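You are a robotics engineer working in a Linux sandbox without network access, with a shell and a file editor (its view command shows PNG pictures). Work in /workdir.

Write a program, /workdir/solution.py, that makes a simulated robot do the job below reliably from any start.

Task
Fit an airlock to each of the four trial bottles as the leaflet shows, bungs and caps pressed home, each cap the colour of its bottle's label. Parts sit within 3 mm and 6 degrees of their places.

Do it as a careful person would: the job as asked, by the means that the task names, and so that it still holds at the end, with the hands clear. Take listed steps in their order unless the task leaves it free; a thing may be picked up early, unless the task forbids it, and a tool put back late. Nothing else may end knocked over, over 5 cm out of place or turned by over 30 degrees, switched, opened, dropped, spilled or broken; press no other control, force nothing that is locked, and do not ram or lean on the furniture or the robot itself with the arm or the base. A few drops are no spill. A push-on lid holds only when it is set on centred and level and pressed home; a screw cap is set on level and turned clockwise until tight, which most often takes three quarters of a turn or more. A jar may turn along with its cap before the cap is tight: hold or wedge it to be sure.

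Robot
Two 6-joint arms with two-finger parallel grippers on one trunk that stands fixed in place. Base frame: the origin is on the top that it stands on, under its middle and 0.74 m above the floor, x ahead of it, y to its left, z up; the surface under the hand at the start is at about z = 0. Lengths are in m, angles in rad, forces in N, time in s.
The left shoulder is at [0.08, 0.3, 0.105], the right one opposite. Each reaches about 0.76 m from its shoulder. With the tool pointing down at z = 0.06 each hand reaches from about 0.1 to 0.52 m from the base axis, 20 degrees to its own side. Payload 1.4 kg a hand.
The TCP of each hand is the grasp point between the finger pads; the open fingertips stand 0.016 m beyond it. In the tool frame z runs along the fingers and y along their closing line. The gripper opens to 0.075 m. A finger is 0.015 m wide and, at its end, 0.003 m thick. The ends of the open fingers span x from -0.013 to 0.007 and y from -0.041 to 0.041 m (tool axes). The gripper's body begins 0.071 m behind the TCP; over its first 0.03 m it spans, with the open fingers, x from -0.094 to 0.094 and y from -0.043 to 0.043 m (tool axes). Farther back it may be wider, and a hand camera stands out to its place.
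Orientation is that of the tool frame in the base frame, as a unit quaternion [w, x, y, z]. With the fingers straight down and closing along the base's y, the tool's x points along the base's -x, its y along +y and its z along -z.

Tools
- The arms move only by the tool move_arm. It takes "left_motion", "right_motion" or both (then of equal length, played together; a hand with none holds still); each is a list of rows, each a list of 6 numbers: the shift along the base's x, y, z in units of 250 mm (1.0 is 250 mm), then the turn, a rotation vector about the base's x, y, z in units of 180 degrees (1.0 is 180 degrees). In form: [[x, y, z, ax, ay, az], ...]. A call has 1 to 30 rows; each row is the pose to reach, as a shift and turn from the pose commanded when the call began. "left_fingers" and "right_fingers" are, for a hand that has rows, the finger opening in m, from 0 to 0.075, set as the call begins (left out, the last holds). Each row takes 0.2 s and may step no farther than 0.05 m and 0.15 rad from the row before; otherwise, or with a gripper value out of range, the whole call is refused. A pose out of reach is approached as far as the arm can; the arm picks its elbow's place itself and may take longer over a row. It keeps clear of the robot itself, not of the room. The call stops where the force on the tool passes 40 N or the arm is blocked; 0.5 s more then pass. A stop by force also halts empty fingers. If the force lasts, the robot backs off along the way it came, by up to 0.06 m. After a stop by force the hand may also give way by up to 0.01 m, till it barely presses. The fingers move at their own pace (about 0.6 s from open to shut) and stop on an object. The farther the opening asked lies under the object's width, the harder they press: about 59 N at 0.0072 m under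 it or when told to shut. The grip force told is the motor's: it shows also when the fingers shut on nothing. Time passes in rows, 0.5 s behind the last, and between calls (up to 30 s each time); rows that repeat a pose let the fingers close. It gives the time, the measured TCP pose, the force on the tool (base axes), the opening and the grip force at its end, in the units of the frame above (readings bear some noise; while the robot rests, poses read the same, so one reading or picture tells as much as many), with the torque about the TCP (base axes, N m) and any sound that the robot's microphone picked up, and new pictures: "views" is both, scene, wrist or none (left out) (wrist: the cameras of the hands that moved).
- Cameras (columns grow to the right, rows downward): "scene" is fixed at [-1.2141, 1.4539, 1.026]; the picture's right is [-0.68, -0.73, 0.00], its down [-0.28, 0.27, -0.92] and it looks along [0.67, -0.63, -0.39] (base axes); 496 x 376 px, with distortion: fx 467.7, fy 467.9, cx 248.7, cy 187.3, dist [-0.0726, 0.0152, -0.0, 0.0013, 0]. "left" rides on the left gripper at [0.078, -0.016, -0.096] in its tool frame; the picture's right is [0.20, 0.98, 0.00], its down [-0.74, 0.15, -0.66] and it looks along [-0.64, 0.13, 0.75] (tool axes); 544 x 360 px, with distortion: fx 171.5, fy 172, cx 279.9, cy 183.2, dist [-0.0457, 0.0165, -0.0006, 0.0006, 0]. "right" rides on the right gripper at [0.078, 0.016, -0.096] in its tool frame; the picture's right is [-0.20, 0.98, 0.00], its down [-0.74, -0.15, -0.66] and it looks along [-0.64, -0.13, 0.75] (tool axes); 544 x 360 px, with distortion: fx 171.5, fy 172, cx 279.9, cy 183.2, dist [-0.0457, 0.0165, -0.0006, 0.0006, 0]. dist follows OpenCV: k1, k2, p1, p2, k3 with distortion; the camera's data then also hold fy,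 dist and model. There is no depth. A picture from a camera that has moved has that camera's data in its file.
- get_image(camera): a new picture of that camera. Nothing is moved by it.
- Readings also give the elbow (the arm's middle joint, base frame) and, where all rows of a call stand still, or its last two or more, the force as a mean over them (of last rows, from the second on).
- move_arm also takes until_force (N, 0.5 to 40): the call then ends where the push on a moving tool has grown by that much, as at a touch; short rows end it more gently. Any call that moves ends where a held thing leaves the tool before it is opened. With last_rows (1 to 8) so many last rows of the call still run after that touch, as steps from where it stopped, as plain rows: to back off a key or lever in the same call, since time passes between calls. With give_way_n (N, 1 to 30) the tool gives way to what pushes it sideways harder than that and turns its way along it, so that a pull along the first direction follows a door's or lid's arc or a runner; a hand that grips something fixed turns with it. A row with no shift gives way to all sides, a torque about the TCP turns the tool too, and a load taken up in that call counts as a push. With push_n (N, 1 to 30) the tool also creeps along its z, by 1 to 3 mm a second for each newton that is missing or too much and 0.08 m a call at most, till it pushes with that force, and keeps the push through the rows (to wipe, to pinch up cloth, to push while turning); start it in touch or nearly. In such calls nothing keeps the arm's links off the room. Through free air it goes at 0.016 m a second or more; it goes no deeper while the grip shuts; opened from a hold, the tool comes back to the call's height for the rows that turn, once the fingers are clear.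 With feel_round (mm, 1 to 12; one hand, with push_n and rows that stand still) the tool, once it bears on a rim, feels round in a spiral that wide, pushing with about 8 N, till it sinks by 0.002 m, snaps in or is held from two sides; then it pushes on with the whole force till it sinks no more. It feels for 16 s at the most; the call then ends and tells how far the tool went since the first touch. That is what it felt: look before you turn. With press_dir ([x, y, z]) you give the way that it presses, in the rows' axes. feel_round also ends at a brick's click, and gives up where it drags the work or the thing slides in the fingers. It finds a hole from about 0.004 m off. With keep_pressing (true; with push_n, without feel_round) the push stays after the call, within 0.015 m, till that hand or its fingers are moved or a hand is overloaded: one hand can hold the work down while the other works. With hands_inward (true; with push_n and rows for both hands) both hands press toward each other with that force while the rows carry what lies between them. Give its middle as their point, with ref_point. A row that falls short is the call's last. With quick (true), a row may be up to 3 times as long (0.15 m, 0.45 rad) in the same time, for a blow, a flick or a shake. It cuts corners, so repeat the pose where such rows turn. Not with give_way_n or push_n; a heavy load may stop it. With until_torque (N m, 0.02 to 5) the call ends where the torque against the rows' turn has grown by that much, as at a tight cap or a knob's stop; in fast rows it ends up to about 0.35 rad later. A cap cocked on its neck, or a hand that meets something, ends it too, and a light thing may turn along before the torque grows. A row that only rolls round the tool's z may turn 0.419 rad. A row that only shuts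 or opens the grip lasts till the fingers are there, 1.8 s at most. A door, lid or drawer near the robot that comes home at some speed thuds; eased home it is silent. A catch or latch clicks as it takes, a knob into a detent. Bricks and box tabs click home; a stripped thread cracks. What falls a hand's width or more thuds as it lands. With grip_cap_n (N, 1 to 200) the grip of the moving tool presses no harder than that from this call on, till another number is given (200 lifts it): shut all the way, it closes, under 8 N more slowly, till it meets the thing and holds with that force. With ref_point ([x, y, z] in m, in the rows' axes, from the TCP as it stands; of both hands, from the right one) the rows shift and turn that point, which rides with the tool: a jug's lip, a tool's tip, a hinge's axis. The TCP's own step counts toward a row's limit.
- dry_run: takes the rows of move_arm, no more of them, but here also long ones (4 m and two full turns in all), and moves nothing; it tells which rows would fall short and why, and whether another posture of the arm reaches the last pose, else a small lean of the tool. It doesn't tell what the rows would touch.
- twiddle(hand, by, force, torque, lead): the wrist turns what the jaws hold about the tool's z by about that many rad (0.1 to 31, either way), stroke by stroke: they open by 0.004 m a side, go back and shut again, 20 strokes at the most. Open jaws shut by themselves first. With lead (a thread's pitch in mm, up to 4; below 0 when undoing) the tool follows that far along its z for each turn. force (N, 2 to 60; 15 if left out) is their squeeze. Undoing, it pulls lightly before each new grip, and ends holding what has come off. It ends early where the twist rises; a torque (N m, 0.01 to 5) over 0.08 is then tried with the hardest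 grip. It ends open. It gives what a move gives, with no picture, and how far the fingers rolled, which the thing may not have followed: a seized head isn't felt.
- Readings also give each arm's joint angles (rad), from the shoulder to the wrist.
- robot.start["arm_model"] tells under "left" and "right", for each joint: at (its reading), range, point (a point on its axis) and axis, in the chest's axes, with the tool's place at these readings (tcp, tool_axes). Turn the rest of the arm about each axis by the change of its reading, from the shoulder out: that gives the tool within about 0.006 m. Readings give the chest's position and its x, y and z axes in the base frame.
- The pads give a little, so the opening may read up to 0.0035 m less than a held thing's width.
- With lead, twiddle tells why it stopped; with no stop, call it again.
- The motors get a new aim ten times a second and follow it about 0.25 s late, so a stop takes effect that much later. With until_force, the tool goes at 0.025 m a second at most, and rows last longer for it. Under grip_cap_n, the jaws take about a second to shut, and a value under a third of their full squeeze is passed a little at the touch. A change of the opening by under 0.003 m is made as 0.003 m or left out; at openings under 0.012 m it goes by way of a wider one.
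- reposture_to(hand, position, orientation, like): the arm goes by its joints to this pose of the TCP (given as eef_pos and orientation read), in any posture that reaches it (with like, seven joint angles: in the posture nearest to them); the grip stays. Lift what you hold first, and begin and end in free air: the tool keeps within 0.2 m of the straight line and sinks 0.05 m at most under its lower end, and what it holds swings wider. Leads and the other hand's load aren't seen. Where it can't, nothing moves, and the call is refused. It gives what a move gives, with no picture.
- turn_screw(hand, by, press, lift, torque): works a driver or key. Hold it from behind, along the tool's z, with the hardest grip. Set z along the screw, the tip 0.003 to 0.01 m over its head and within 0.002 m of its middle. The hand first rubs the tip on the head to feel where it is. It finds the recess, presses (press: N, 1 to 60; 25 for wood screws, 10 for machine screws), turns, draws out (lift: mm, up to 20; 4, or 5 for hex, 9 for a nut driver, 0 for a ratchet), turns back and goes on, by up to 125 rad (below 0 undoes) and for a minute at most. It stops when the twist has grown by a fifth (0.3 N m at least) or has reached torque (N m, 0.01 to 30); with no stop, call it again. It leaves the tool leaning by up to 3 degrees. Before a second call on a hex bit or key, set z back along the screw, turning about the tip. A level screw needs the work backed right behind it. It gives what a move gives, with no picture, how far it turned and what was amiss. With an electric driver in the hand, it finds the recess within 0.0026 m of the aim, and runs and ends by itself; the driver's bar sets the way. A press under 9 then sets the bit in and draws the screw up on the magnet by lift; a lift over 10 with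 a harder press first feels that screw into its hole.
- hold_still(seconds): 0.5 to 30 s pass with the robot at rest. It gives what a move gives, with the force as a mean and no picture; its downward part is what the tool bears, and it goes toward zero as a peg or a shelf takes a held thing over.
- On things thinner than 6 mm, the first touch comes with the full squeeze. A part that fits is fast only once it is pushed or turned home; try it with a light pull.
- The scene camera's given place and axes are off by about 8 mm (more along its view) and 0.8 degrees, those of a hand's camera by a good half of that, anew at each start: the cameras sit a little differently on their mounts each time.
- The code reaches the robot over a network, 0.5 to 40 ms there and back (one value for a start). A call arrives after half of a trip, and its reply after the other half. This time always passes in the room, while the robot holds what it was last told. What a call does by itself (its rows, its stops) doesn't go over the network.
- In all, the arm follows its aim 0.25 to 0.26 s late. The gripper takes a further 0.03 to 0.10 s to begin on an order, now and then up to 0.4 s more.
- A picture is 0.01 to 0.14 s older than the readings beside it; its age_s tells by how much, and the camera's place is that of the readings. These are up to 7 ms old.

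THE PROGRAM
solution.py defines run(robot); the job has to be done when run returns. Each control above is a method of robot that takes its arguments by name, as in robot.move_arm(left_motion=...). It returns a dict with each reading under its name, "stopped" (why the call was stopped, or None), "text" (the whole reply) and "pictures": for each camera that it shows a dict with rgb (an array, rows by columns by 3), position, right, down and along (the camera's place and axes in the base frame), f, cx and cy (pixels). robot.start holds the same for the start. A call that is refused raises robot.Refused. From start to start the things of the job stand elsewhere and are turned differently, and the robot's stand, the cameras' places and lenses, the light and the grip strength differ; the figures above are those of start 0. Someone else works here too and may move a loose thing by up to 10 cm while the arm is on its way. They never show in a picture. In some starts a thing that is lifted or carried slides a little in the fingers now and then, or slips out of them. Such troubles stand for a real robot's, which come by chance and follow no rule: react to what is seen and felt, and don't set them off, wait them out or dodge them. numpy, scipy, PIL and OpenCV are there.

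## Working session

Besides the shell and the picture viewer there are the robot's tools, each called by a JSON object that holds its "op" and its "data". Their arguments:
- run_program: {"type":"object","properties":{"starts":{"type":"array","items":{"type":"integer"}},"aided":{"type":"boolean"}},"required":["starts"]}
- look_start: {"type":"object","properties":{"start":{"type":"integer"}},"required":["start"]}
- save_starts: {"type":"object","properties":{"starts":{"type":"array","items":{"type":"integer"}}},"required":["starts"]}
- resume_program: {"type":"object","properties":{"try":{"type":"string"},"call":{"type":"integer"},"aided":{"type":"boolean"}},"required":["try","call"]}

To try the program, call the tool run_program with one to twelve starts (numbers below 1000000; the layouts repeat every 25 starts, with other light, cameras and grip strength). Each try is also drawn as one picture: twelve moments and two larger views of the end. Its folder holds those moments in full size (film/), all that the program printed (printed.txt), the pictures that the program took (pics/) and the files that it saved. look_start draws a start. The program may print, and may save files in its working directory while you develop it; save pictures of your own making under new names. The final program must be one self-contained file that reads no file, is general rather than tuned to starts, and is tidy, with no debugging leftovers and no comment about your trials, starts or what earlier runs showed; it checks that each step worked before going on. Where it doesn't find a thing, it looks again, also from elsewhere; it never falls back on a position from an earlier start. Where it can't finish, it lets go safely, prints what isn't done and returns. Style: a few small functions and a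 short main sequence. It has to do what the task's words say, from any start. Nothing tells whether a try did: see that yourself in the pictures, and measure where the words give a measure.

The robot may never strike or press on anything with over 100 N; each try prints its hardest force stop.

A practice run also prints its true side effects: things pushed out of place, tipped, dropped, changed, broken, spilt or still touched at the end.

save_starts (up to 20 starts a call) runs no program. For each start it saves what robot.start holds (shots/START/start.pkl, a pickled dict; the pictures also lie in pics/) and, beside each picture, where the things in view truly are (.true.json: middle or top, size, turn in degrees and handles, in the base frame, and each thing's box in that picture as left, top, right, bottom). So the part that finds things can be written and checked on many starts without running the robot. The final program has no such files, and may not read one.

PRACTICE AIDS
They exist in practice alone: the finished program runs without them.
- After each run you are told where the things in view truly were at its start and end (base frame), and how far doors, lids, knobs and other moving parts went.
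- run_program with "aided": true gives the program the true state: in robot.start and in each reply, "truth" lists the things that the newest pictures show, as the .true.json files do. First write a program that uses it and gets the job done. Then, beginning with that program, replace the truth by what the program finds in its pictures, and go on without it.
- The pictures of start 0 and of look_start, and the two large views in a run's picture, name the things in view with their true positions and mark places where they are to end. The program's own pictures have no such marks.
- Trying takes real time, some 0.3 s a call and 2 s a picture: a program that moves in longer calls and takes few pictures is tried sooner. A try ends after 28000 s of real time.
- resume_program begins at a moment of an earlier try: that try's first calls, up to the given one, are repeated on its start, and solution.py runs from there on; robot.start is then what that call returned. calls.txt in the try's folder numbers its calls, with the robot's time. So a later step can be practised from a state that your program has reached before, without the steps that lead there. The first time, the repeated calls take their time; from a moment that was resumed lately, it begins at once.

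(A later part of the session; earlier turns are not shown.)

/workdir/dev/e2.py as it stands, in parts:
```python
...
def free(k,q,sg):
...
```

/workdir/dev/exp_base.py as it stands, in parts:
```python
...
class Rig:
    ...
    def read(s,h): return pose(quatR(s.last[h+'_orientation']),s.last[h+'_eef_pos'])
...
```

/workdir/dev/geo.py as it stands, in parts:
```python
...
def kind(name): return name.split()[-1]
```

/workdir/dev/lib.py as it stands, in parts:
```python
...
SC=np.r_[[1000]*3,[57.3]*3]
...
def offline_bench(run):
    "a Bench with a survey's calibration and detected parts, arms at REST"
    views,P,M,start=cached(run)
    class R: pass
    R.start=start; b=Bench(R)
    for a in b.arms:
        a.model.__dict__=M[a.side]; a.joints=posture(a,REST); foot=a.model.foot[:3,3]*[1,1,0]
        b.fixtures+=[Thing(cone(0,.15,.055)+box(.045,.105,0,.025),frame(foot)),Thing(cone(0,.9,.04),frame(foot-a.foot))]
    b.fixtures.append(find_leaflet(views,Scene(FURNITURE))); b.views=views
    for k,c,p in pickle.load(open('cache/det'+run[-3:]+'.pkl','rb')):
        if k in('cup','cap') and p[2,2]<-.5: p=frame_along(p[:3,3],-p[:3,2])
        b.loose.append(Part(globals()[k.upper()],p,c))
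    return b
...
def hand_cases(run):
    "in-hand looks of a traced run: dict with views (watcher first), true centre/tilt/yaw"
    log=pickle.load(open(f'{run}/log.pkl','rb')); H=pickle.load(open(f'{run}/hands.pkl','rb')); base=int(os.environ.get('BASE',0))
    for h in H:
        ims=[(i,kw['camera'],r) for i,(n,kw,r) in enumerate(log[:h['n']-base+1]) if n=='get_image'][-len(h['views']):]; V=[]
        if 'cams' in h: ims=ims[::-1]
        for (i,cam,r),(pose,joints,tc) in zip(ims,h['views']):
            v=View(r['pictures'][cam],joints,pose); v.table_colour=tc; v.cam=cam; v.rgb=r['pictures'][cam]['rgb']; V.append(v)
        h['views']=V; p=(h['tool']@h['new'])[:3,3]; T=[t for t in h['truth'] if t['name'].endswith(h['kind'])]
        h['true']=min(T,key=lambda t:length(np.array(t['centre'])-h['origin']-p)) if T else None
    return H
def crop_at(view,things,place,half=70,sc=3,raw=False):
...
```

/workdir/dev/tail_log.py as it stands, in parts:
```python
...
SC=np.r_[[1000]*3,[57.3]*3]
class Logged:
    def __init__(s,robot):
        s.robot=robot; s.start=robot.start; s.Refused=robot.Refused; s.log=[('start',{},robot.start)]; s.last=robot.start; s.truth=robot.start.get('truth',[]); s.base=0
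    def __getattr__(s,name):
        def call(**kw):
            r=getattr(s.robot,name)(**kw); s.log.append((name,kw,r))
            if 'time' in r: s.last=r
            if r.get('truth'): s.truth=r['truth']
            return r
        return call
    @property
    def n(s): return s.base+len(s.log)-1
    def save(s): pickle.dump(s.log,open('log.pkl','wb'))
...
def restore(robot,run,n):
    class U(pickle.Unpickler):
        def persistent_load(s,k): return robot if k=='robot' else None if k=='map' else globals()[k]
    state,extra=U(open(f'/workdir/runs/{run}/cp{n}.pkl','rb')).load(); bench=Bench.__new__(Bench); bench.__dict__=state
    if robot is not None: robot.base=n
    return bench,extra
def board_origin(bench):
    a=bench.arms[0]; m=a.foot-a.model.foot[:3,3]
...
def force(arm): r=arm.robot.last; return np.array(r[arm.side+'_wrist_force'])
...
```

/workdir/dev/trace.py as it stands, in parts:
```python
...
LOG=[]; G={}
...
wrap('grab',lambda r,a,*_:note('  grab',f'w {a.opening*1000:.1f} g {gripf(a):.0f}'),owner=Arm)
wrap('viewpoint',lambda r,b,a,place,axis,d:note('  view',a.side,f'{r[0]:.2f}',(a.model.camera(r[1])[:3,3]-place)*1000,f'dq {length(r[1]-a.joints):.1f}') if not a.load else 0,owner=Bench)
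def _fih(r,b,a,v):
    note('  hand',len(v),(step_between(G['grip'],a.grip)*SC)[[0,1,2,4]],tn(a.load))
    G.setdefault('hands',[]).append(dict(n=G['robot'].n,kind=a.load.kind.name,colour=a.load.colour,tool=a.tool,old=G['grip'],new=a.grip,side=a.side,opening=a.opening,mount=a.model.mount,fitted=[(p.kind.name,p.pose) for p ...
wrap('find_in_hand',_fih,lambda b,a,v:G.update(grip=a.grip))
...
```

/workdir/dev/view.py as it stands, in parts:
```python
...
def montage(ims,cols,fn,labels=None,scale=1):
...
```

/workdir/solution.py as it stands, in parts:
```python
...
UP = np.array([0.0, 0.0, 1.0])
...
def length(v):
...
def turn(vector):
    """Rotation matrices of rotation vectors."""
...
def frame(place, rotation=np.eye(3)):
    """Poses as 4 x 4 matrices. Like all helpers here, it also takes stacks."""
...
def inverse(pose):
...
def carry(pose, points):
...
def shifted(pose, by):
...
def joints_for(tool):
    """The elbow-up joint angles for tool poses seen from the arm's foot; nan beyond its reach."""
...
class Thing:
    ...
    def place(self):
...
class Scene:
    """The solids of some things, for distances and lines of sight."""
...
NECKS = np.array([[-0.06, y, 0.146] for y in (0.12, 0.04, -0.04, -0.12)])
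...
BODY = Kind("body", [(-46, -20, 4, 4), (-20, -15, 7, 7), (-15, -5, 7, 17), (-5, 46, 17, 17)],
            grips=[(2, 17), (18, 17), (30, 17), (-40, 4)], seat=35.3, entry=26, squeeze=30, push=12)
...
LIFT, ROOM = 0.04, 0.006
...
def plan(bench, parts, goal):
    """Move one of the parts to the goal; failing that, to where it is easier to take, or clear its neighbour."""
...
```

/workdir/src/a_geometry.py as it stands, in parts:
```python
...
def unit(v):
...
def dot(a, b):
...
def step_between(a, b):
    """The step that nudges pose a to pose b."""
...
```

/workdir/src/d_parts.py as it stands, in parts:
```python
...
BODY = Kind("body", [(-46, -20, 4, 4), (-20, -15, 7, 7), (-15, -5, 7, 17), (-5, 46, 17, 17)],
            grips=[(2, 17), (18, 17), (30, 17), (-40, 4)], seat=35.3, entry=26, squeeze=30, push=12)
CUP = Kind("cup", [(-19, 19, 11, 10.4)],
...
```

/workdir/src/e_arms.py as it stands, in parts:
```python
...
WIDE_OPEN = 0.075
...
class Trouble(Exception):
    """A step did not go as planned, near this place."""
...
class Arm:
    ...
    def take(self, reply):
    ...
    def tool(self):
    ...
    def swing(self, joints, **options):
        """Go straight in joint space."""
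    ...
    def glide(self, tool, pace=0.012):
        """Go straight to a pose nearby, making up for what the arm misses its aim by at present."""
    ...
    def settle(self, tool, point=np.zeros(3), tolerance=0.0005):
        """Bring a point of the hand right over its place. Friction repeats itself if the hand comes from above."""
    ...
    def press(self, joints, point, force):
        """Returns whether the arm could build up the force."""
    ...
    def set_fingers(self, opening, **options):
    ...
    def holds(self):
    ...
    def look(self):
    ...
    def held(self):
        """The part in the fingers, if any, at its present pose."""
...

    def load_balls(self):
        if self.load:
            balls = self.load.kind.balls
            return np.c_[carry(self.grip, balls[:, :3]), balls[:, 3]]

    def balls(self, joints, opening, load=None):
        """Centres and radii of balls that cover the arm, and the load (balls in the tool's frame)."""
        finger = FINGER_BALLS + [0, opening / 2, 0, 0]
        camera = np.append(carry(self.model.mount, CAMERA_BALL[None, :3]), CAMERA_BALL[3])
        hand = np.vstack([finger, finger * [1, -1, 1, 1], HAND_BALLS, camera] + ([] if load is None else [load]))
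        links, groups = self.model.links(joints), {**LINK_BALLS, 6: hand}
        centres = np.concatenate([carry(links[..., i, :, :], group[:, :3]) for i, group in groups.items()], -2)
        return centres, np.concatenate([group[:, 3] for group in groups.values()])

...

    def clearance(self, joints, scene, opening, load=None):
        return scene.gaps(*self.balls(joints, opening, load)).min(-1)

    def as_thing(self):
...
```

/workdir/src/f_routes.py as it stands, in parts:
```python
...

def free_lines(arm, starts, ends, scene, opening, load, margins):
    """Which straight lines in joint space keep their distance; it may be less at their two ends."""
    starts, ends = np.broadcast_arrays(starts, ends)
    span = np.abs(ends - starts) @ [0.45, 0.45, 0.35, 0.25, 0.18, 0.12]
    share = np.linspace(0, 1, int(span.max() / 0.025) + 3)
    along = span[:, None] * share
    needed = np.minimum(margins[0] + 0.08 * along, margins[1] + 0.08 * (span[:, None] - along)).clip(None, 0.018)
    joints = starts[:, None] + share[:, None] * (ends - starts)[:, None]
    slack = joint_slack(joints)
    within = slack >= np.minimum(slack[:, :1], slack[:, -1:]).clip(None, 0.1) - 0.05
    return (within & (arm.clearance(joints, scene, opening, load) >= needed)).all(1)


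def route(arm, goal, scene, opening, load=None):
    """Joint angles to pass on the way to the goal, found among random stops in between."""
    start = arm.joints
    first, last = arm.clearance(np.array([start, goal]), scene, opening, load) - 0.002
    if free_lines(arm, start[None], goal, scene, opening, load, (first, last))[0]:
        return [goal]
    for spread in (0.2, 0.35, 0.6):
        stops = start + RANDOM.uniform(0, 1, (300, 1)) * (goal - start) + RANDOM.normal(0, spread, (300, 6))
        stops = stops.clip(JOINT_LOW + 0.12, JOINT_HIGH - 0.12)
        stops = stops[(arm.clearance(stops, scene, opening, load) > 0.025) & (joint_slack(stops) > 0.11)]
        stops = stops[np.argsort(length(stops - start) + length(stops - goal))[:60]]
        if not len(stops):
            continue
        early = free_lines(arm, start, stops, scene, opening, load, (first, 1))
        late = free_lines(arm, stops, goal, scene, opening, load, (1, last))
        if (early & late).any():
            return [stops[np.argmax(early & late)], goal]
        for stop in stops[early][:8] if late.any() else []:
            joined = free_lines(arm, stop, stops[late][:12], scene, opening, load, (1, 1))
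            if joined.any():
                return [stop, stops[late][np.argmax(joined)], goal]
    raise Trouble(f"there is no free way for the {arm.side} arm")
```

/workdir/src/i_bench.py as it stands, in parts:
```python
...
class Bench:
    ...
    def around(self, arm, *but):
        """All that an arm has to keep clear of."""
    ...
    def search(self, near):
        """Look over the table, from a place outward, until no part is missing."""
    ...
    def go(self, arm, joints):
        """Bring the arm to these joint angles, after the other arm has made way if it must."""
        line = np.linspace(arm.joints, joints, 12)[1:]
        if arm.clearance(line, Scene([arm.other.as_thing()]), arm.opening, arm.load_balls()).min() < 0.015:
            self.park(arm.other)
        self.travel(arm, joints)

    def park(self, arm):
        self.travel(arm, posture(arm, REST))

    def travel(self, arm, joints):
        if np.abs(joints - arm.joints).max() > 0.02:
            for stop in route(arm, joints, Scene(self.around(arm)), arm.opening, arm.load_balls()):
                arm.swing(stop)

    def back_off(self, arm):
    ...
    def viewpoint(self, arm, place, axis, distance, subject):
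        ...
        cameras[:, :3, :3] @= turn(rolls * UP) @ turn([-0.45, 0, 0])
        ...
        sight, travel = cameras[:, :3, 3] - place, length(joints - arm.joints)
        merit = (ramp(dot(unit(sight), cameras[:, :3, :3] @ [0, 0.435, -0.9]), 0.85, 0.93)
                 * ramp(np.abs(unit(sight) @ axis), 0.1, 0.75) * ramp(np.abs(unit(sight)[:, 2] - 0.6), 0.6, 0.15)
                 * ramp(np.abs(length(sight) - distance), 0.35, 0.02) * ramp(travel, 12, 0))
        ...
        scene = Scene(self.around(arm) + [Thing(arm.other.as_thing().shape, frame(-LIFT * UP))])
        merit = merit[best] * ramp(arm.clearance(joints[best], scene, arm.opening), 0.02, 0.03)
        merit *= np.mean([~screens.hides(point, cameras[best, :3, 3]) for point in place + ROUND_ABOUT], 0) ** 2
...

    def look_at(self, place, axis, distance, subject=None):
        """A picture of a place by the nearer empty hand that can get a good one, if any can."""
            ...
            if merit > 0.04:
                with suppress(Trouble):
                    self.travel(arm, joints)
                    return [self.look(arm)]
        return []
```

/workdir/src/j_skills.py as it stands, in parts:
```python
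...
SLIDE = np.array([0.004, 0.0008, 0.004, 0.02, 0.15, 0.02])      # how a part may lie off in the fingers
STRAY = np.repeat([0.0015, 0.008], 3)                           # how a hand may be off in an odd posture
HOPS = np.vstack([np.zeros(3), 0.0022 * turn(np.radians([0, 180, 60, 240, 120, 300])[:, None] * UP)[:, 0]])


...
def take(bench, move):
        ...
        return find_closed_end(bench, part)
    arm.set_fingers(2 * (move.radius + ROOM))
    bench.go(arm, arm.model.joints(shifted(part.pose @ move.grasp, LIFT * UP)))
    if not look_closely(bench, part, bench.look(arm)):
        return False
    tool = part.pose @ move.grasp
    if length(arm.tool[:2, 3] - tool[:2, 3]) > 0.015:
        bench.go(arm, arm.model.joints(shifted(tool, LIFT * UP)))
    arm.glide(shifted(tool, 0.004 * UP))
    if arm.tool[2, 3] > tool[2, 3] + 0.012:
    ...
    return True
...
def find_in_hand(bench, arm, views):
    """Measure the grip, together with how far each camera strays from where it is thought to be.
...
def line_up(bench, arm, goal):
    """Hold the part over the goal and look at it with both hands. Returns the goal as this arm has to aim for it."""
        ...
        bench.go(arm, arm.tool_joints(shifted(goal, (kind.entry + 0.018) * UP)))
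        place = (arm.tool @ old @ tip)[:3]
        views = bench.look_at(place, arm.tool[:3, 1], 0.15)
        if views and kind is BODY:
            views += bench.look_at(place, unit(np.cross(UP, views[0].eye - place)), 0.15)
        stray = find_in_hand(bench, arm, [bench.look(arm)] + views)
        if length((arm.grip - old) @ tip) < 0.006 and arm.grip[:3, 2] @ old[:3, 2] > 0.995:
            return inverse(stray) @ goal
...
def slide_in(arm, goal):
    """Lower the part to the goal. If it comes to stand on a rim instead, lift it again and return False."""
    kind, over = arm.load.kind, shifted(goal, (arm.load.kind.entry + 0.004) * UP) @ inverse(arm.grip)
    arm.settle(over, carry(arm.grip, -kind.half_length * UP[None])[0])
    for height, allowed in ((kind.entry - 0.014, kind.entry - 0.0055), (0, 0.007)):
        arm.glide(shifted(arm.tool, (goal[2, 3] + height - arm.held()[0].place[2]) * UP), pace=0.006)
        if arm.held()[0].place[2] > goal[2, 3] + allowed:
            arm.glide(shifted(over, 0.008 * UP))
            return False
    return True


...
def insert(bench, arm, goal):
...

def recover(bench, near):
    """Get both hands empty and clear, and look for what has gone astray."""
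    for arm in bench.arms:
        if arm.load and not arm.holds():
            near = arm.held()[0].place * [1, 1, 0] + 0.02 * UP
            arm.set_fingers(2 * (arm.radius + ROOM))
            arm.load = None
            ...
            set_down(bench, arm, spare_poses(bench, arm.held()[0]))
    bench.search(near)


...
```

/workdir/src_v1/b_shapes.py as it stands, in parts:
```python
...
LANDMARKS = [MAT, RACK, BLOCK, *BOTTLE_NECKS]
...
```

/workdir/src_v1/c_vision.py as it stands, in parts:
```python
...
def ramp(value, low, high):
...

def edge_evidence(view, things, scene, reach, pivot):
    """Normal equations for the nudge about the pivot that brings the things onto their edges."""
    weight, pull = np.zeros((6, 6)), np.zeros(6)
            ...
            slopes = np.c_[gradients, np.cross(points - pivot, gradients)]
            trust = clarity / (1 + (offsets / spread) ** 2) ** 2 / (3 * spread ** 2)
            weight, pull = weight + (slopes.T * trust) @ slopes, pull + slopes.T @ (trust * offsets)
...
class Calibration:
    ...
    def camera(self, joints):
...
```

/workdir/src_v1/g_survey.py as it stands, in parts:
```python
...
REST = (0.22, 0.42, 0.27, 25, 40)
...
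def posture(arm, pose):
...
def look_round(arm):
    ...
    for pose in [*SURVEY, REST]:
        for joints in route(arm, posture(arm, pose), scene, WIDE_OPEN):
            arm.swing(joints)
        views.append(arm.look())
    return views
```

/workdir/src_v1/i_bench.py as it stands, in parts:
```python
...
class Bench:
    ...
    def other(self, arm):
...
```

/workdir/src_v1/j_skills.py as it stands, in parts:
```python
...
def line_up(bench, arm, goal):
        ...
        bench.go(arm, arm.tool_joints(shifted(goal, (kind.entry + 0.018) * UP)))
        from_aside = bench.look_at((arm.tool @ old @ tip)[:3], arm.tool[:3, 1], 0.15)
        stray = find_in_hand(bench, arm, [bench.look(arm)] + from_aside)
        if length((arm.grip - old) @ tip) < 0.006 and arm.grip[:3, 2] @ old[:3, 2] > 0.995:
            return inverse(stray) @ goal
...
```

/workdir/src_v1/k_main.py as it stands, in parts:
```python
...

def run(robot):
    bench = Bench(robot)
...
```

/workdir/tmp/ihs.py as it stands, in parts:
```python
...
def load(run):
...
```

```bash
cd /workdir && cat > dev/sub.py <<'P'
def sub(f,*pairs):
    f=f if '/' in f else '/workdir/src/'+f
    s=open(f).read()
    for a,b in zip(pairs[::2],pairs[1::2]):
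        assert s.count(a)>=1,(f,a)
        s=s.replace(a,b)
    open(f,'w').write(s)
P
PYTHONPATH=dev python3 - <<'P'
from sub import sub
sub('f_routes.py','''    """Joint angles to pass on the way to the goal, found among random stops in between."""
    start = arm.joints
''','''    """Joint angles to pass on the way to the goal, found among random stops in between; none if it is barred."""
    start = arm.joints
''','''    raise Trouble(f"there is no free way for the {arm.side} arm")
''','''    return []


def follow(arm, stops):
    if not stops:
        raise Trouble(f"there is no free way for the {arm.side} arm")
    for joints in stops:
        if np.abs(joints - arm.joints).max() > 0.02:
            arm.swing(joints)
''')
sub('g_survey.py','''        for joints in route(arm, posture(arm, pose), scene, WIDE_OPEN):
            arm.swing(joints)
        views.append(arm.look())
''','''        with suppress(Trouble):
            follow(arm, route(arm, posture(arm, pose), scene))
        views.append(arm.look())
''')
sub('f_routes.py','def route(arm, goal, scene, opening, load=None):','def route(arm, goal, scene):',
'def free_lines(arm, starts, ends, scene, opening, load, margins):','def free_lines(arm, starts, ends, scene, margins):',
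', scene, opening, load',', scene')
sub('i_bench.py','''        if arm.clearance(line, Scene([arm.other.as_thing()]), arm.opening, arm.load_balls()).min() < 0.015:
            self.park(arm.other)
        self.travel(arm, joints)
''','''        crowded = arm.clearance(line, Scene([arm.other.as_thing()])).min() < 0.015
        stops = [] if crowded else route(arm, joints, Scene(self.around(arm)))
        if not stops:
            self.park(arm.other)
        follow(arm, stops or route(arm, joints, Scene(self.around(arm))))
''','''        self.travel(arm, posture(arm, REST))

    def travel(self, arm, joints):
        if np.abs(joints - arm.joints).max() > 0.02:
            for stop in route(arm, joints, Scene(self.around(arm)), arm.opening, arm.load_balls()):
                arm.swing(stop)
''','''        follow(arm, route(arm, posture(arm, REST), Scene(self.around(arm))))
''',', arm.opening, arm.load_balls())',')','scene, arm.opening)','scene)',
'''                    self.travel(arm, joints)
''','''                    follow(arm, route(arm, joints, Scene(self.around(arm))))
''')
sub('e_arms.py','''    def load_balls(self):
        if self.load:
            balls = self.load.kind.balls
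            return np.c_[carry(self.grip, balls[:, :3]), balls[:, 3]]

    def balls(self, joints, opening, load=None):
        """Centres and radii of balls that cover the arm, and the load (balls in the tool's frame)."""
''','''    def balls(self, joints, opening):
        """Centres and radii of balls that cover the arm."""
''','''HAND_BALLS, camera] + ([] if load is None else [load]))''','''HAND_BALLS, camera])''',
'''    def clearance(self, joints, scene, opening, load=None):
        return scene.gaps(*self.balls(joints, opening, load)).min(-1)
''','''    def clearance(self, joints, scene):
        """The least distance of the arm and its load from the scene."""
        gaps = scene.gaps(*self.balls(joints, self.opening)).min(-1)
        if self.load:
            balls, poses = self.load.kind.balls, self.model.tool(joints) @ self.grip
            gaps = np.minimum(gaps, scene.gaps(carry(poses, balls[:, :3]), balls[:, 3]).min(-1))
        return gaps
''')
sub('j_skills.py','''    if length(arm.tool[:2, 3] - tool[:2, 3]) > 0.015:
        bench.go(arm, arm.model.joints(shifted(tool, LIFT * UP)))
''','''    if length(arm.joints - above) > 0.15:
        bench.go(arm, above)
''','''    arm.set_fingers(2 * (move.radius + ROOM))
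    bench.go(arm, arm.model.joints(shifted(part.pose @ move.grasp, LIFT * UP)))
''','''    above = arm.model.joints(shifted(part.pose @ move.grasp, LIFT * UP))
    arm.set_fingers(2 * (move.radius + ROOM))
    bench.go(arm, above)
''')
sub('k_main.py','''    for arm in bench.arms:
        bench.travel(arm, posture(arm, REST))
''','''    clear_off(bench)
''','''def run(robot):''','''def clear_off(bench):
    """Put down whatever is still held and take both hands away."""
    for arm in bench.arms * 3:
        with suppress(Trouble):
            empty_hands(bench)
            bench.park(arm)


def run(robot):''')
sub('j_skills.py','''def recover(bench, near):
    """Get both hands empty and clear, and look for what has gone astray."""
    for arm in bench.arms:
        if arm.load and not arm.holds():
            near = arm.held()[0].place * [1, 1, 0] + 0.02 * UP
''','''def empty_hands(bench):
    """Get both hands clear and empty. Returns where a part has slipped out, if one has."""
    lost = None
    for arm in bench.arms:
        if arm.load and not arm.holds():
            lost = arm.held()[0].place * [1, 1, 0] + 0.045 * UP
''','''    bench.search(near)
''','''    return lost
''','''                recover(bench, near)
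''','''                lost = empty_hands(bench)
                bench.search(near if lost is None else lost)
''')
sub('/workdir/dev/trace.py','b.other(a).side]','a.other.side,a.other.side]','lambda r,b,a,place,axis,d:','lambda r,b,a,place,axis,d,sj:')
sub('/workdir/dev/tail_log.py','''    if robot is not None: robot.base=n
''','''    if robot is not None: robot.base=n
    for a,o in zip(bench.arms,bench.arms[::-1]): a.other=o; a.__dict__.setdefault('shunned',[np.full(6,9.)])
''','''            r=getattr(s.robot,name)(**kw);''','''            if s.n>LIMIT: raise RuntimeError('call limit')
            r=getattr(s.robot,name)(**kw);''','class Logged:','LIMIT=1100\nclass Logged:')
sub('/workdir/dev/lib.py',"        if 'cams' in h: ims=ims[::-1]\n","        if 'cams' in h: ims=ims[-1:]+ims[:-1]\n")
P
cat > dev/e20.py <<'P'

def run(robot):
    G['robot']=robot=Logged(robot); bench,labels=restore(robot,'020_start116',174); G['bench']=bench; out=[]
    try:
        goal=frame(NECKS[2]+BODY.seat*UP)
        while 1:
            move=plan(bench,[p for p in bench.loose if p.kind is BODY],goal)
            if take(bench,move): break
        arm=move.arm; aim=line_up(bench,arm,goal); o=board_origin(bench)
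        def tr():
            t=min([t for t in robot.truth if 'body' in t['name']],key=lambda t:length(np.array(t['centre'])-o-goal[:3,3]-.02*UP)); return f"{(np.array(t['centre'])-o-goal[:3,3])[2]*1000:.0f}t{t['tilt']}"
        def h(): return f"{(arm.held()[0].place[2]-aim[2,3])*1000:.0f}/{force(arm)[2]:.0f}({tr()})"
        for off in ([0,0],[2,0],[-2,0],[0,2],[0,-2],[3,0],[-3,0],[0,3],[0,-3],[4,0],[-4,0],[0,4],[0,-4]):
            g=shifted(aim,np.r_[off,0]/1000); over=shifted(g,.03*UP)@inverse(arm.grip); s=f'{off}'
            arm.settle(over,carry(arm.grip,-BODY.half_length*UP[None])[0])
            down=lambda z:arm.glide(shifted(arm.tool,(g[2,3]+z-arm.held()[0].place[2])*UP),pace=.006)
            isin=lambda:arm.held()[0].place[2]-g[2,3]<.016
            down(.012); s+=' 14:'+h()
            if not isin():
                down(.012); s+=' more:'+h()
            if not isin():
                arm.move(shifted(arm.aim,np.vstack([.005*turn(np.arange(10)[:,None]*.8*UP)[:,0],np.zeros((2,3))]))); s+=' wig:'+h()
            if not isin():
                j=joints_for(arm.reading); arm.press(j,arm.held()[0].place,9); s+=' press:'+h(); arm.press(joints_for(arm.reading),arm.held()[0].place,0)
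            arm.glide(shifted(arm.tool,(g[2,3]+.036-arm.held()[0].place[2])*UP)); _print(s)
        _print(LOG[-1] if 0 else [l for l in LOG if 'hand' in l or 'view' in l])
    except Exception: _print(traceback.format_exc()[-900:])
    open('trace.txt','w').write('\n'.join(LOG)); robot.save()
P
dev/build.sh dev/tail_log.py dev/trace.py dev/e20.py && python3 -m pyflakes solution.py 2>/dev/null | head
```

```text
(no output)
```

{"op": "resume_program", "data": {"try": "020_start116", "call": 174, "aided": true}}

```text
start 116: the program ran to its end; ended at 544 s after 131 calls; force stops 0; side effects: air body0 is still touched; picture: runs/021_start116/film.png
truly, at the start (base frame, m): airlock body middle [0.429, 0.392, 0.026], turned 121.0 degrees; inner cup middle [0.258, -0.213, 0.028], turned 54.0 degrees; airlock body middle [0.301, 0.278, 0.026], turned 22.0 degrees; inner cup middle [0.408, -0.171, 0.028], turned 31.0 degrees; airlock body middle [0.498, 0.325, 0.026], turned 3.0 degrees; inner cup middle [0.264, -0.313, 0.028], turned -107.0 degrees; airlock body middle [0.354, 0.443, 0.046], turned 121.0 degrees; inner cup middle [0.251, -0.167, 0.028], turned 117.0 degrees; bored bung middle [0.206, -0.07, 0.025], turned -57.0 degrees; red airlock cap middle [0.478, -0.211, 0.017], turned 49.0 degrees; yellow airlock cap middle [0.472, -0.339, 0.014], turned 111.0 degrees; bored bung middle [0.199, 0.417, 0.025], turned -74.0 degrees; green airlock cap middle [0.364, -0.338, 0.014], turned -66.0 degrees; bored bung middle [0.342, 0.337, 0.025], turned 120.0 degrees; blue airlock cap middle [0.395, -0.245, 0.017], turned -90.0 degrees; black work board middle [0.355, 0.05, 0.018], turned -90.0 degrees
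truly, at the end (base frame, m): airlock body middle [0.297, 0.01, 0.21], turned 66.0 degrees; inner cup middle [0.258, -0.213, 0.028], turned 54.0 degrees; airlock body middle [0.299, 0.277, 0.026], turned 22.0 degrees; inner cup middle [0.408, -0.171, 0.028], turned 31.0 degrees; airlock body middle [0.496, 0.325, 0.026], turned 3.0 degrees; airlock body middle [0.295, -0.07, 0.181], turned 109.0 degrees; inner cup middle [0.251, -0.167, 0.028], turned 117.0 degrees; bored bung middle [0.295, 0.17, 0.146], turned -128.0 degrees; red airlock cap middle [0.478, -0.211, 0.017], turned 49.0 degrees; bored bung middle [0.295, 0.09, 0.146], turned -82.0 degrees; yellow airlock cap middle [0.472, -0.34, 0.014], turned 110.0 degrees; bored bung middle [0.295, -0.07, 0.146], turned 175.0 degrees; green airlock cap middle [0.364, -0.338, 0.014], turned -67.0 degrees; bored bung middle [0.295, 0.01, 0.146], turned 11.0 degrees; blue airlock cap middle [0.395, -0.245, 0.017], turned -90.0 degrees; yeast trial stand middle [0.295, 0.05, 0.078], turned -90.0 degrees
[0, 0] 14:23/4(23t2) more:22/5(22t4) wig:13/2(13t4)
[2, 0] 14:23/3(23t3) more:22/5(22t4) wig:14/2(14t5)
[-2, 0] 14:24/2(24t4) more:11/3(10t3)
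[0, 2] 14:23/2(23t3) more:22/7(22t4) wig:11/2(11t3)
[0, -2] 14:22/3(22t3) more:21/6(22t4) wig:13/3(13t4)
[3, 0] 14:24/2(24t3) more:23/6(23t5) wig:14/3(14t5)
[-3, 0] 14:23/2(23t3) more:11/2(10t3)
[0, 3] 14:26/5(26t4) more:26/6(26t8) wig:25/6(26t8) press:24/10(26t9)
[0, -3] 14:23/3(23t2) more:22/5(22t4) wig:10/2(10t3)
[4, 0] 14:26/2(26t3) more:25/7(26t6) wig:26/6(26t6) press:24/9(26t7)
[-4, 0] 14:26/4(26t4) more:25/6(26t6) wig:12/1(12t4)
[0, 4] 14:26/4(26t5) more:26/7(26t8) wig:25/5(26t8) press:24/10(26t9)
[0, -4] 14:26/5(26t3) more:25/7(26t6) wig:25/6(26t6) press:23/8(26t6)
['c185 t350   view right 0.83 [-109.8 -164.6  107.3] dq 0.0', 'c186 t350   view right 0.40 [-205.9  -86.5  105.6] dq 1.5', 'c190 t353   hand 3 [-1.1 -0.2 -0.4 -0.9] err [-2.6 -2.8  2. ] tilt 0.7/0 true [-57. -38. 227.]']
```

```bash
cd /workdir && BASE=174 CPRUN=020_start116 python3 tmp/neck.py 021_start116 2 184 304 | awk '{ if (($3 $4 $5) ~ /-1[5-9]\.|-2[01]\./ && prev ~ /body/) print prev; prev=$0; if (NR<8) print "   ",$0}' | sed 's/bung \[0, 0, 146\] t0//' | cut -c1-110
```

```text
    184 l [ -10. -291.  240.] F [ 0. -1.  0.] w32   
    185 l [-137.  -99.  -67.] F [ 0. -1.  1.] w32   body [3, 2, 228] t0 
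    187 r [-46.  38.  26.] F [ 0. -0. -1.] w75   body [3, 2, 227] t0 
187 r [-46.  38.  26.] F [ 0. -0. -1.] w75   body [3, 2, 227] t0 
    188 r [-21.  18.   0.] F [ 1. -0.  1.] w75   body [3, 2, 227] t0 
    191 l [ -0.   0. -18.] F [0. 0. 1.] w32   body [1, 5, 212] t0 
    192 l [ 1. -2. -2.] F [-1.  0. -0.] w32   body [1, 1, 211] t0 
    193 l [ 0.  1. -0.] F [-1. -0. -0.] w32   body [1, 2, 208] t1 
```

```bash
cd /workdir && BASE=174 CPRUN=020_start116 python3 tmp/neck.py 021_start116 2 191 304 | sed 's/bung \[0, 0, 146\] t0//' > tmp/o.txt; python3 - <<'P'
import re
L=open('/workdir/tmp/o.txt').read().splitlines()
for a,b in zip(L,L[1:]):
    m=re.search(r'\[ *-?0\. +-?0\. +-(1[5-9]|2[0-2])\.\]',b.split('F')[0]); z=re.search(r'body \[.*, (\d+)\]',a)
    if m and z and 207<int(z[1])<214: print(a.split()[0],a[a.find('body'):],'->',b[b.find('body'):])
P
sed -n 1,12p tmp/o.txt | cut -c1-100
```

```text
195 body [1, 1, 211] t1  -> body [1, 2, 204] t2 
203 body [3, 2, 210] t3  -> body [2, 2, 204] t3 
212 body [-1, 2, 212] t3  -> body [0, 2, 205] t4 
219 body [1, 4, 211] t1  -> body [1, 2, 204] t3 
228 body [1, -1, 211] t1  -> body [1, 2, 203] t3 
237 body [3, 3, 209] t3  -> body [3, 2, 205] t3 
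246 body [-2, 2, 210] t1  -> body [-1, 2, 204] t3 
254 body [1, 4, 211] t1  -> body [2, 5, 207] t4 
264 body [1, -2, 210] t0  -> body [0, 1, 204] t2 
273 body [5, 2, 210] t2  -> body [5, 2, 207] t3 
281 body [-3, 3, 211] t2  -> body [-3, 4, 207] t4 
288 body [1, 5, 211] t2  -> body [2, 6, 207] t5 
299 body [2, -2, 210] t1  -> body [1, -1, 207] t3 
191 l [ -0.   0. -18.] F [0. 0. 1.] w32   body [1, 5, 212] t0 
192 l [ 1. -2. -2.] F [-1.  0. -0.] w32   body [1, 1, 211] t0 
193 l [ 0.  1. -0.] F [-1. -0. -0.] w32   body [1, 2, 208] t1 
194 l [ 0. -0.  1.] F [-0.  0.  0.] w32   body [1, 3, 211] t1 
195 l [ 0. -1. -1.] F [-0. -0.  0.] w32   body [1, 1, 211] t1 
196 l [ -0.  -0. -18.] F [-2.  1.  4.] w32   body [1, 2, 204] t2 
197 l [ -0.  -0. -11.] F [-3.  1.  5.] w32   body [1, 3, 203] t4 
198 l [0. 0. 0.] F [ 0. -1.  2.] w32   body [2, 1, 194] t4 
199 l [ 0.  0. 23.] F [ 2. -2. -2.] w32   body [3, -1, 193] t4 
200 l [ 1.  4. 17.] F [-0.  0. -0.] w32   body [2, 4, 222] t3 
201 l [ 0. -2. -9.] F [-0. -0.  1.] w32   body [2, 3, 211] t3 
202 l [ 1. -1. -1.] F [-0. -0.  0.] w32   body [3, 2, 211] t3 
```

```bash
cd /workdir && cat > tmp/t4.py <<'P'
import sys; sys.path.insert(0,'dev')
from lib import *
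exec(open('dev/tail_log.py').read())
log=pickle.load(open('runs/021_start116/log.pkl','rb')); b,l=restore(None,'020_start116',174); base=174; V=[]
class R: pass
for c in range(175,191):
    n,kw,r=log[c-base]
    if n=='move_arm': [a.take(r) for a in b.arms]
    else:
        a=b.arms[kw['camera']=='right']; a.robot=R; R.get_image=lambda camera:r; v=b.look(a); v.rgb=r['pictures'][a.side]['rgb']; V.append(v); print(c,a.side,(step_between(a.model.camera(a.joints),v.pose)*SC).round(1))
arm=b.arms[0]; o=board_origin(b); true=np.array([-.057,-.038,.227]); p=min([p for p in b.loose if p.kind is BODY],key=lambda p:length(p.place-[.075,.343,.026])); b.loose.remove(p); arm.load=p
print(arm.tool[:3,3]*1000,arm.tool[:3,:3].round(2))
arm.grip=inverse(arm.tool)@frame([-.06,-.04,.228]); V=V[-1:]+V[-3:-1]
st=find_in_hand(b,arm,V); print((p.place-true)*1000,p.axis*57,'stray',(carry(st,p.place[None])[0]-p.place)*1000,arm.grip[:3,3]*1000)
ims=[]
for v in V: v.image=v.rgb.astype(np.float32)*(.55+.45*v.free[...,None]); ims.append(crop_at(v,[p]+b.fitted+LANDMARKS,p.place-.02*UP,55 if v is not V[0] else 110,4 if v is not V[0] else 2))
montage(ims,3,'tmp/m.png')
P
python3 tmp/t4.py
```

```text
178 left [ 0.2 -0.2  0.1 -0.  -0.  -0. ]
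186 right [ 0.5 -0.2 -0.2 -0.  -0.1 -0. ]
189 right [ 0.7 -0.3  1.   0.  -0.2 -0. ]
190 left [-0.1  0.2  0.1  0.  -0.   0. ]
[-61.  -40.3 234.6] [[ 0.   0.2  1. ]
 [-0.   1.  -0.2]
 [-1.  -0.   0. ]]
[-2.2 -2.3  2.6] [-0.9  0.  57. ] stray [ 0.2 -0.1  2. ] [6.9 0.5 1.6]
```

View /workdir/tmp/m.png

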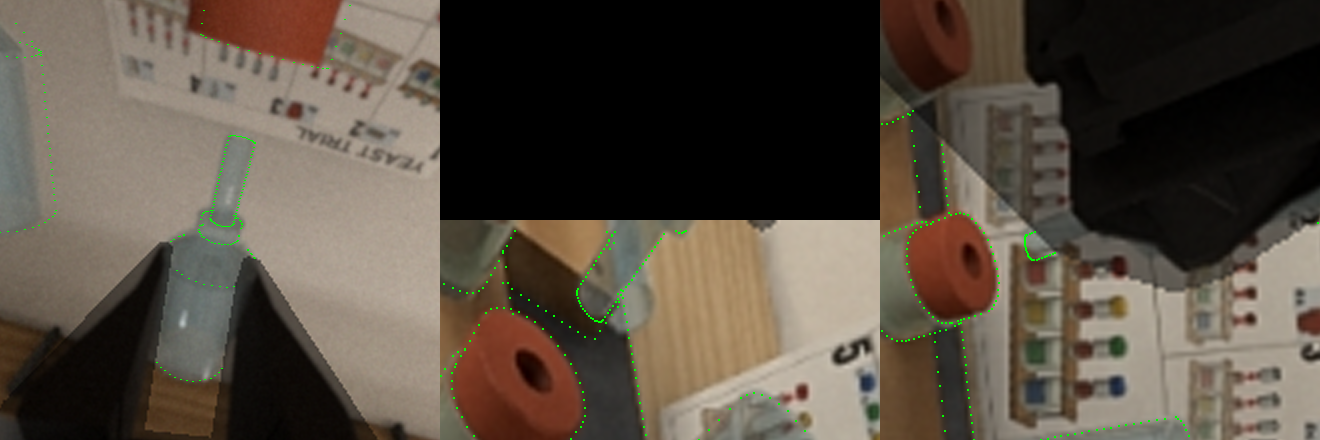

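```bash
cd /workdir && PYTHONPATH=dev python3 - <<'P'
from sub import sub
sub('c_vision.py','''/ (3 * spread ** 2)''','''* near ** NP / (3 * spread ** 2)''','''def edge_evidence''','''NP=2
def edge_evidence''')
sub('i_bench.py','''        merit = (ramp(dot(unit(sight), cameras[:, :3, :3] @ [0, 0.435, -0.9]), 0.85, 0.93)
                 * ramp''','''        aside = unit(carry(inverse(cameras), place[None])[:, 0]) - [0, -0.435, 0.9]
        merit = (ramp(length(aside * [0.5, 1, 1]), 0.22, 0.12)
                 * ramp''')
sub('j_skills.py','''        place = (arm.tool @ old @ tip)[:3]
        views = bench.look_at(place, arm.tool[:3, 1], 0.15)
        if views and kind is BODY:
            views += bench.look_at(place, unit(np.cross(UP, views[0].eye - place)), 0.15)
        stray = find_in_hand(bench, arm, [bench.look(arm)] + views)
''','''        from_aside = bench.look_at((arm.tool @ old @ tip)[:3], arm.tool[:3, 1], 0.15)
        stray = find_in_hand(bench, arm, [bench.look(arm)] + from_aside)
''')
P
python3 tmp/ihs.py '020_*' 'NP=0' 'NP=2' 'NP=3'  'NP=2;STRAY=np.repeat([.003,.012],3)' 'NP=3;STRAY=np.repeat([.003,.012],3)' 'NP=3;STRAY=np.repeat([.005,.02],3)'
```

```text
NP=0
  bung 17 mean [0.2 0.2 0.7] rms xy 0.79 z 0.82 tilt 1.31
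  body 21 mean [-0.9 -0.9  1. ] rms xy 1.74 z 1.34 tilt 1.28 117/255:3.5 117/265:3.1
  cup 10 mean [-0.2 -0.2 -0.2] rms xy 0.97 z 0.77 tilt 1.63
  cap 5 mean [-0.6 -0.5  0.2] rms xy 0.94 z 0.50 tilt 1.98
NP=2
  bung 17 mean [0.2 0.2 0.7] rms xy 0.81 z 0.82 tilt 1.31
  body 21 mean [-0.9 -0.8  1. ] rms xy 1.65 z 1.36 tilt 1.27 116/187:2.3 117/255:3.2 117/265:2.5
  cup 10 mean [-0.2 -0.2 -0.2] rms xy 0.97 z 0.78 tilt 1.67
  cap 5 mean [-0.6 -0.5  0.2] rms xy 0.95 z 0.51 tilt 1.92
NP=3
  bung 17 mean [0.2 0.2 0.7] rms xy 0.82 z 0.83 tilt 1.31
  body 21 mean [-0.9 -0.8  1. ] rms xy 1.61 z 1.36 tilt 1.28 116/187:2.3 117/255:3.0 117/265:2.2
  cup 10 mean [-0.2 -0.2 -0.2] rms xy 0.98 z 0.79 tilt 1.79
  cap 5 mean [-0.6 -0.5  0.2] rms xy 0.95 z 0.51 tilt 1.86
NP=2;STRAY=np.repeat([.003,.012],3)
  bung 17 mean [0.2 0.2 0.7] rms xy 0.82 z 0.82 tilt 1.28
  body 21 mean [-0.9 -0.7  1. ] rms xy 1.51 z 1.34 tilt 1.28 117/255:3.1
  cup 10 mean [-0.2 -0.2 -0.2] rms xy 0.96 z 0.76 tilt 1.75
  cap 5 mean [-0.6 -0.5  0.2] rms xy 0.95 z 0.52 tilt 1.82
NP=3;STRAY=np.repeat([.003,.012],3)
  bung 17 mean [0.2 0.2 0.7] rms xy 0.83 z 0.81 tilt 1.32
  body 21 mean [-0.9 -0.7  1. ] rms xy 1.49 z 1.35 tilt 1.27 117/255:3.0
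  cup 10 mean [-0.2 -0.2 -0.3] rms xy 0.96 z 0.76 tilt 1.83
  cap 5 mean [-0.6 -0.5  0.2] rms xy 0.94 z 0.53 tilt 1.57
NP=3;STRAY=np.repeat([.005,.02],3)
  bung 17 mean [0.2 0.2 0.7] rms xy 0.84 z 0.82 tilt 1.29
  body 21 mean [-0.8 -0.6  1. ] rms xy 1.46 z 1.34 tilt 1.30 117/255:2.9
  cup 10 mean [-0.2 -0.2 -0.3] rms xy 0.97 z 0.75 tilt 1.97
  cap 5 mean [-0.6 -0.5  0.2] rms xy 0.98 z 0.52 tilt 1.75
```

```bash
cd /workdir && PYTHONPATH=dev python3 - <<'P'
from sub import sub
sub('c_vision.py','''* near ** NP / (3 * spread ** 2)''','''/ (3 * (spread / near) ** 2)''','NP=2\n','')
sub('d_parts.py','squeeze=30, push=12','squeeze=30, push=10')
sub('j_skills.py','STRAY = np.repeat([0.0015, 0.008], 3)                           #','STRAY = np.repeat([0.003, 0.012], 3)                            #',
'''HOPS = np.vstack([np.zeros(3), 0.0022 * turn(np.radians([0, 180, 60, 240, 120, 300])[:, None] * UP)[:, 0]])
''','''HOPS = np.vstack([np.zeros(3), 0.003 * turn(np.radians([0, 180, 60, 240, 120, 300])[:, None] * UP)[:, 0]])
JIGGLE = np.array([[0.005 * np.cos(0.8 * i) * (i < 10), 0.005 * np.sin(0.8 * i) * (i < 10), -0.002 * min(i, 4)]
                   for i in range(12)])
''',
'''    """Lower the part to the goal. If it comes to stand on a rim instead, lift it again and return False."""
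    kind, over = arm.load.kind, shifted(goal, (arm.load.kind.entry + 0.004) * UP) @ inverse(arm.grip)
    arm.settle(over, carry(arm.grip, -kind.half_length * UP[None])[0])
    for height, allowed in ((kind.entry - 0.014, kind.entry - 0.0055), (0, 0.007)):
        arm.glide(shifted(arm.tool, (goal[2, 3] + height - arm.held()[0].place[2]) * UP), pace=0.006)
        if arm.held()[0].place[2] > goal[2, 3] + allowed:
            arm.glide(shifted(over, 0.008 * UP))
            return False
    return True
''','''    """Lower the part to the goal, jiggling it where it sticks. If it stands on a rim, lift it and return False."""
    kind, tool = arm.load.kind, goal @ inverse(arm.grip)
    arm.settle(shifted(tool, (kind.entry + 0.004) * UP), carry(arm.grip, -kind.half_length * UP[None])[0])
    first = shifted(arm.tool, (tool[2, 3] + max(kind.entry - 0.014, 0.001) - arm.tool[2, 3]) * UP)
    for aim, allowed in ((first, kind.entry - 0.006), (shifted(tool, 0.001 * UP), 0.007)):
        arm.glide(aim, pace=0.006)
        if arm.held()[0].place[2] > goal[2, 3] + allowed:
            arm.move(shifted(arm.aim, JIGGLE))
        if arm.held()[0].place[2] > goal[2, 3] + allowed:
            arm.glide(shifted(tool, (kind.entry + 0.012) * UP))
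            return False
    return True
''')
P
cat > dev/sum.py <<'P'
import sys,re; sys.path.insert(0,'dev')
from lib import *
exec(open('dev/tail_log.py').read())
from collections import Counter
for run in sorted(r for p in sys.argv[1].split(',') for r in glob.glob(f'runs/{p}*')):
    name=os.path.basename(run); T=open(run+'/trace.txt').read().splitlines(); tr=Counter(); first={}
    for l in T:
        if 'TROUBLE' in l: k=l.split('TROUBLE ')[1][:60]; tr[k]+=1; first.setdefault(k,l.split()[0])
    s=f"{name[4:]} {T[-1].split()[0][:8]} fit {sum('FIT' in l and 'True' in l for l in T)} slidefail {sum('slide False' in l for l in T)} regrip {sum('REGRIP' in l for l in T)} detour {sum('DETOUR' in l for l in T)} replan {sum('close False' in l for l in T)} looks {sum('missing' in l for l in T)} alone {sum('hand 1' in l for l in T)}"
    log=pickle.load(open(run+'/log.pkl','rb')); cps=sorted(int(f.split('cp')[-1][:-4]) for f in glob.glob(run+'/cp*')); cups={}; rack=[]
    if cps:
        B,_=restore(None,name,cps[0]); o=board_origin(B)
        for n,kw,r in log:
            for t in r.get('truth',[]):
                p=np.array(t['centre'])-o; k=np.argmin(length(NECKS[:,:2]-p[:2]))
                if t['name'].endswith('cup') and .19<p[2]<.231 and length(p[:2]-NECKS[k,:2])<.012: cups[k]=((p-NECKS[k])[:2]*1000).round().astype(int).tolist()
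                if 'stand' in t['name']: rack=((p[:2]-[-.06,0])*1000).round().astype(int).tolist()+[t['yaw']]
    print(s,'cups',*[str(cups.get(k,'-')).replace(' ','') for k in range(4)],'rack',*rack)
    for k,v in tr.items(): print('     ',first[k],f'{v}x',k)
    if any('Traceback' in l or 'Error' in l for l in T): print('      ',*T[-4:],sep='\n       ')
P
sed -i 's/^    b=Bench(R)//' dev/lib.py; dev/build.sh dev/tail_log.py dev/trace.py; cat tmp/plan.py; python3 dev/sum.py 020_start117; python3 - <<'P'
import sys; sys.path.insert(0,'dev')
from lib import *
exec(open('dev/tail_log.py').read())
b,l=restore(None,'020_start117',134); p=b.loose[1]; t=time.time(); g=frame(NECKS[0])
for i in range(3):
    m=plan(b,[p],g); print(time.time()-t,m.part.colour,m.part.place*1000,m.goal[:3,3]*1000,m.merit); m.part.pose=m.goal
    if m.goal is g: break
P
```

```text
import os; os.environ['OMP_NUM_THREADS']=os.environ['OPENBLAS_NUM_THREADS']='1'
import sys; sys.path.insert(0,'dev')
from lib import *
from multiprocessing import Pool
def one(run):
    b=offline_bench(run); s=''; t=time.time()
    for kind in (BUNG,BODY,CUP,CAP):
        s+=' |'
        for i in (3,2,1,0):
            goal=frame(NECKS[i]+kind.seat*UP); col=CAP_COLOURS[i] if kind is CAP else kind.name
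            for k in range(4):
                parts=[p for p in b.loose if p.colour==col]
                if not parts: break
                try: m=plan(b,parts,goal)
                except Trouble: s+=f' NONE{(parts[0].place*1000).round()}'; b.loose.remove(parts[0]); break
                pit=np.degrees(np.arctan2(-m.grasp[2,0],-m.grasp[2,2]))
                s+=f' {m.arm.side[0]}{pit:.0f}{'' if m.part.kind is kind else m.part.kind.name}{'s'*int(m.radius<.005)}:{m.merit*100:.0f}'
                if m.merit==0: s+=f'{(m.part.place*1000).round()}'; m.part.pose=goal
                else: m.part.pose=m.goal
                if m.goal is goal or m.merit==0:
                    b.loose.remove(m.part)
                    if kind is not CUP: b.fitted.append(m.part)
                    break
                s+='>'
    return f'{run[-3:]} {time.time()-t:.0f}s'+s
if __name__=='__main__':
    for s in Pool(2).imap(one,surveys(sys.argv[1])): print(s,flush=True)
start117 c508 fit 10 slidefail 17 regrip 0 detour 0 replan 0 looks 2 alone 0 cups - [1,0] [-2,0] [-1,-1] rack 0 0 -90.0
      c134 36x neither hand can get at the part
      c302 1x the body lies badly in the fingers
12.728086948394775 body [-136.6  360.4   25.9] [-25. 450.  17.] 0.011927910615853441
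16.79514217376709 bung [-188.6  276.3   15.3] [-40.  345.   25.3] 0.15293753824326017
17.057965755462646 bung [-40.  345.   25.3] [-60. 120. 146.] 0.9188712228532416
```

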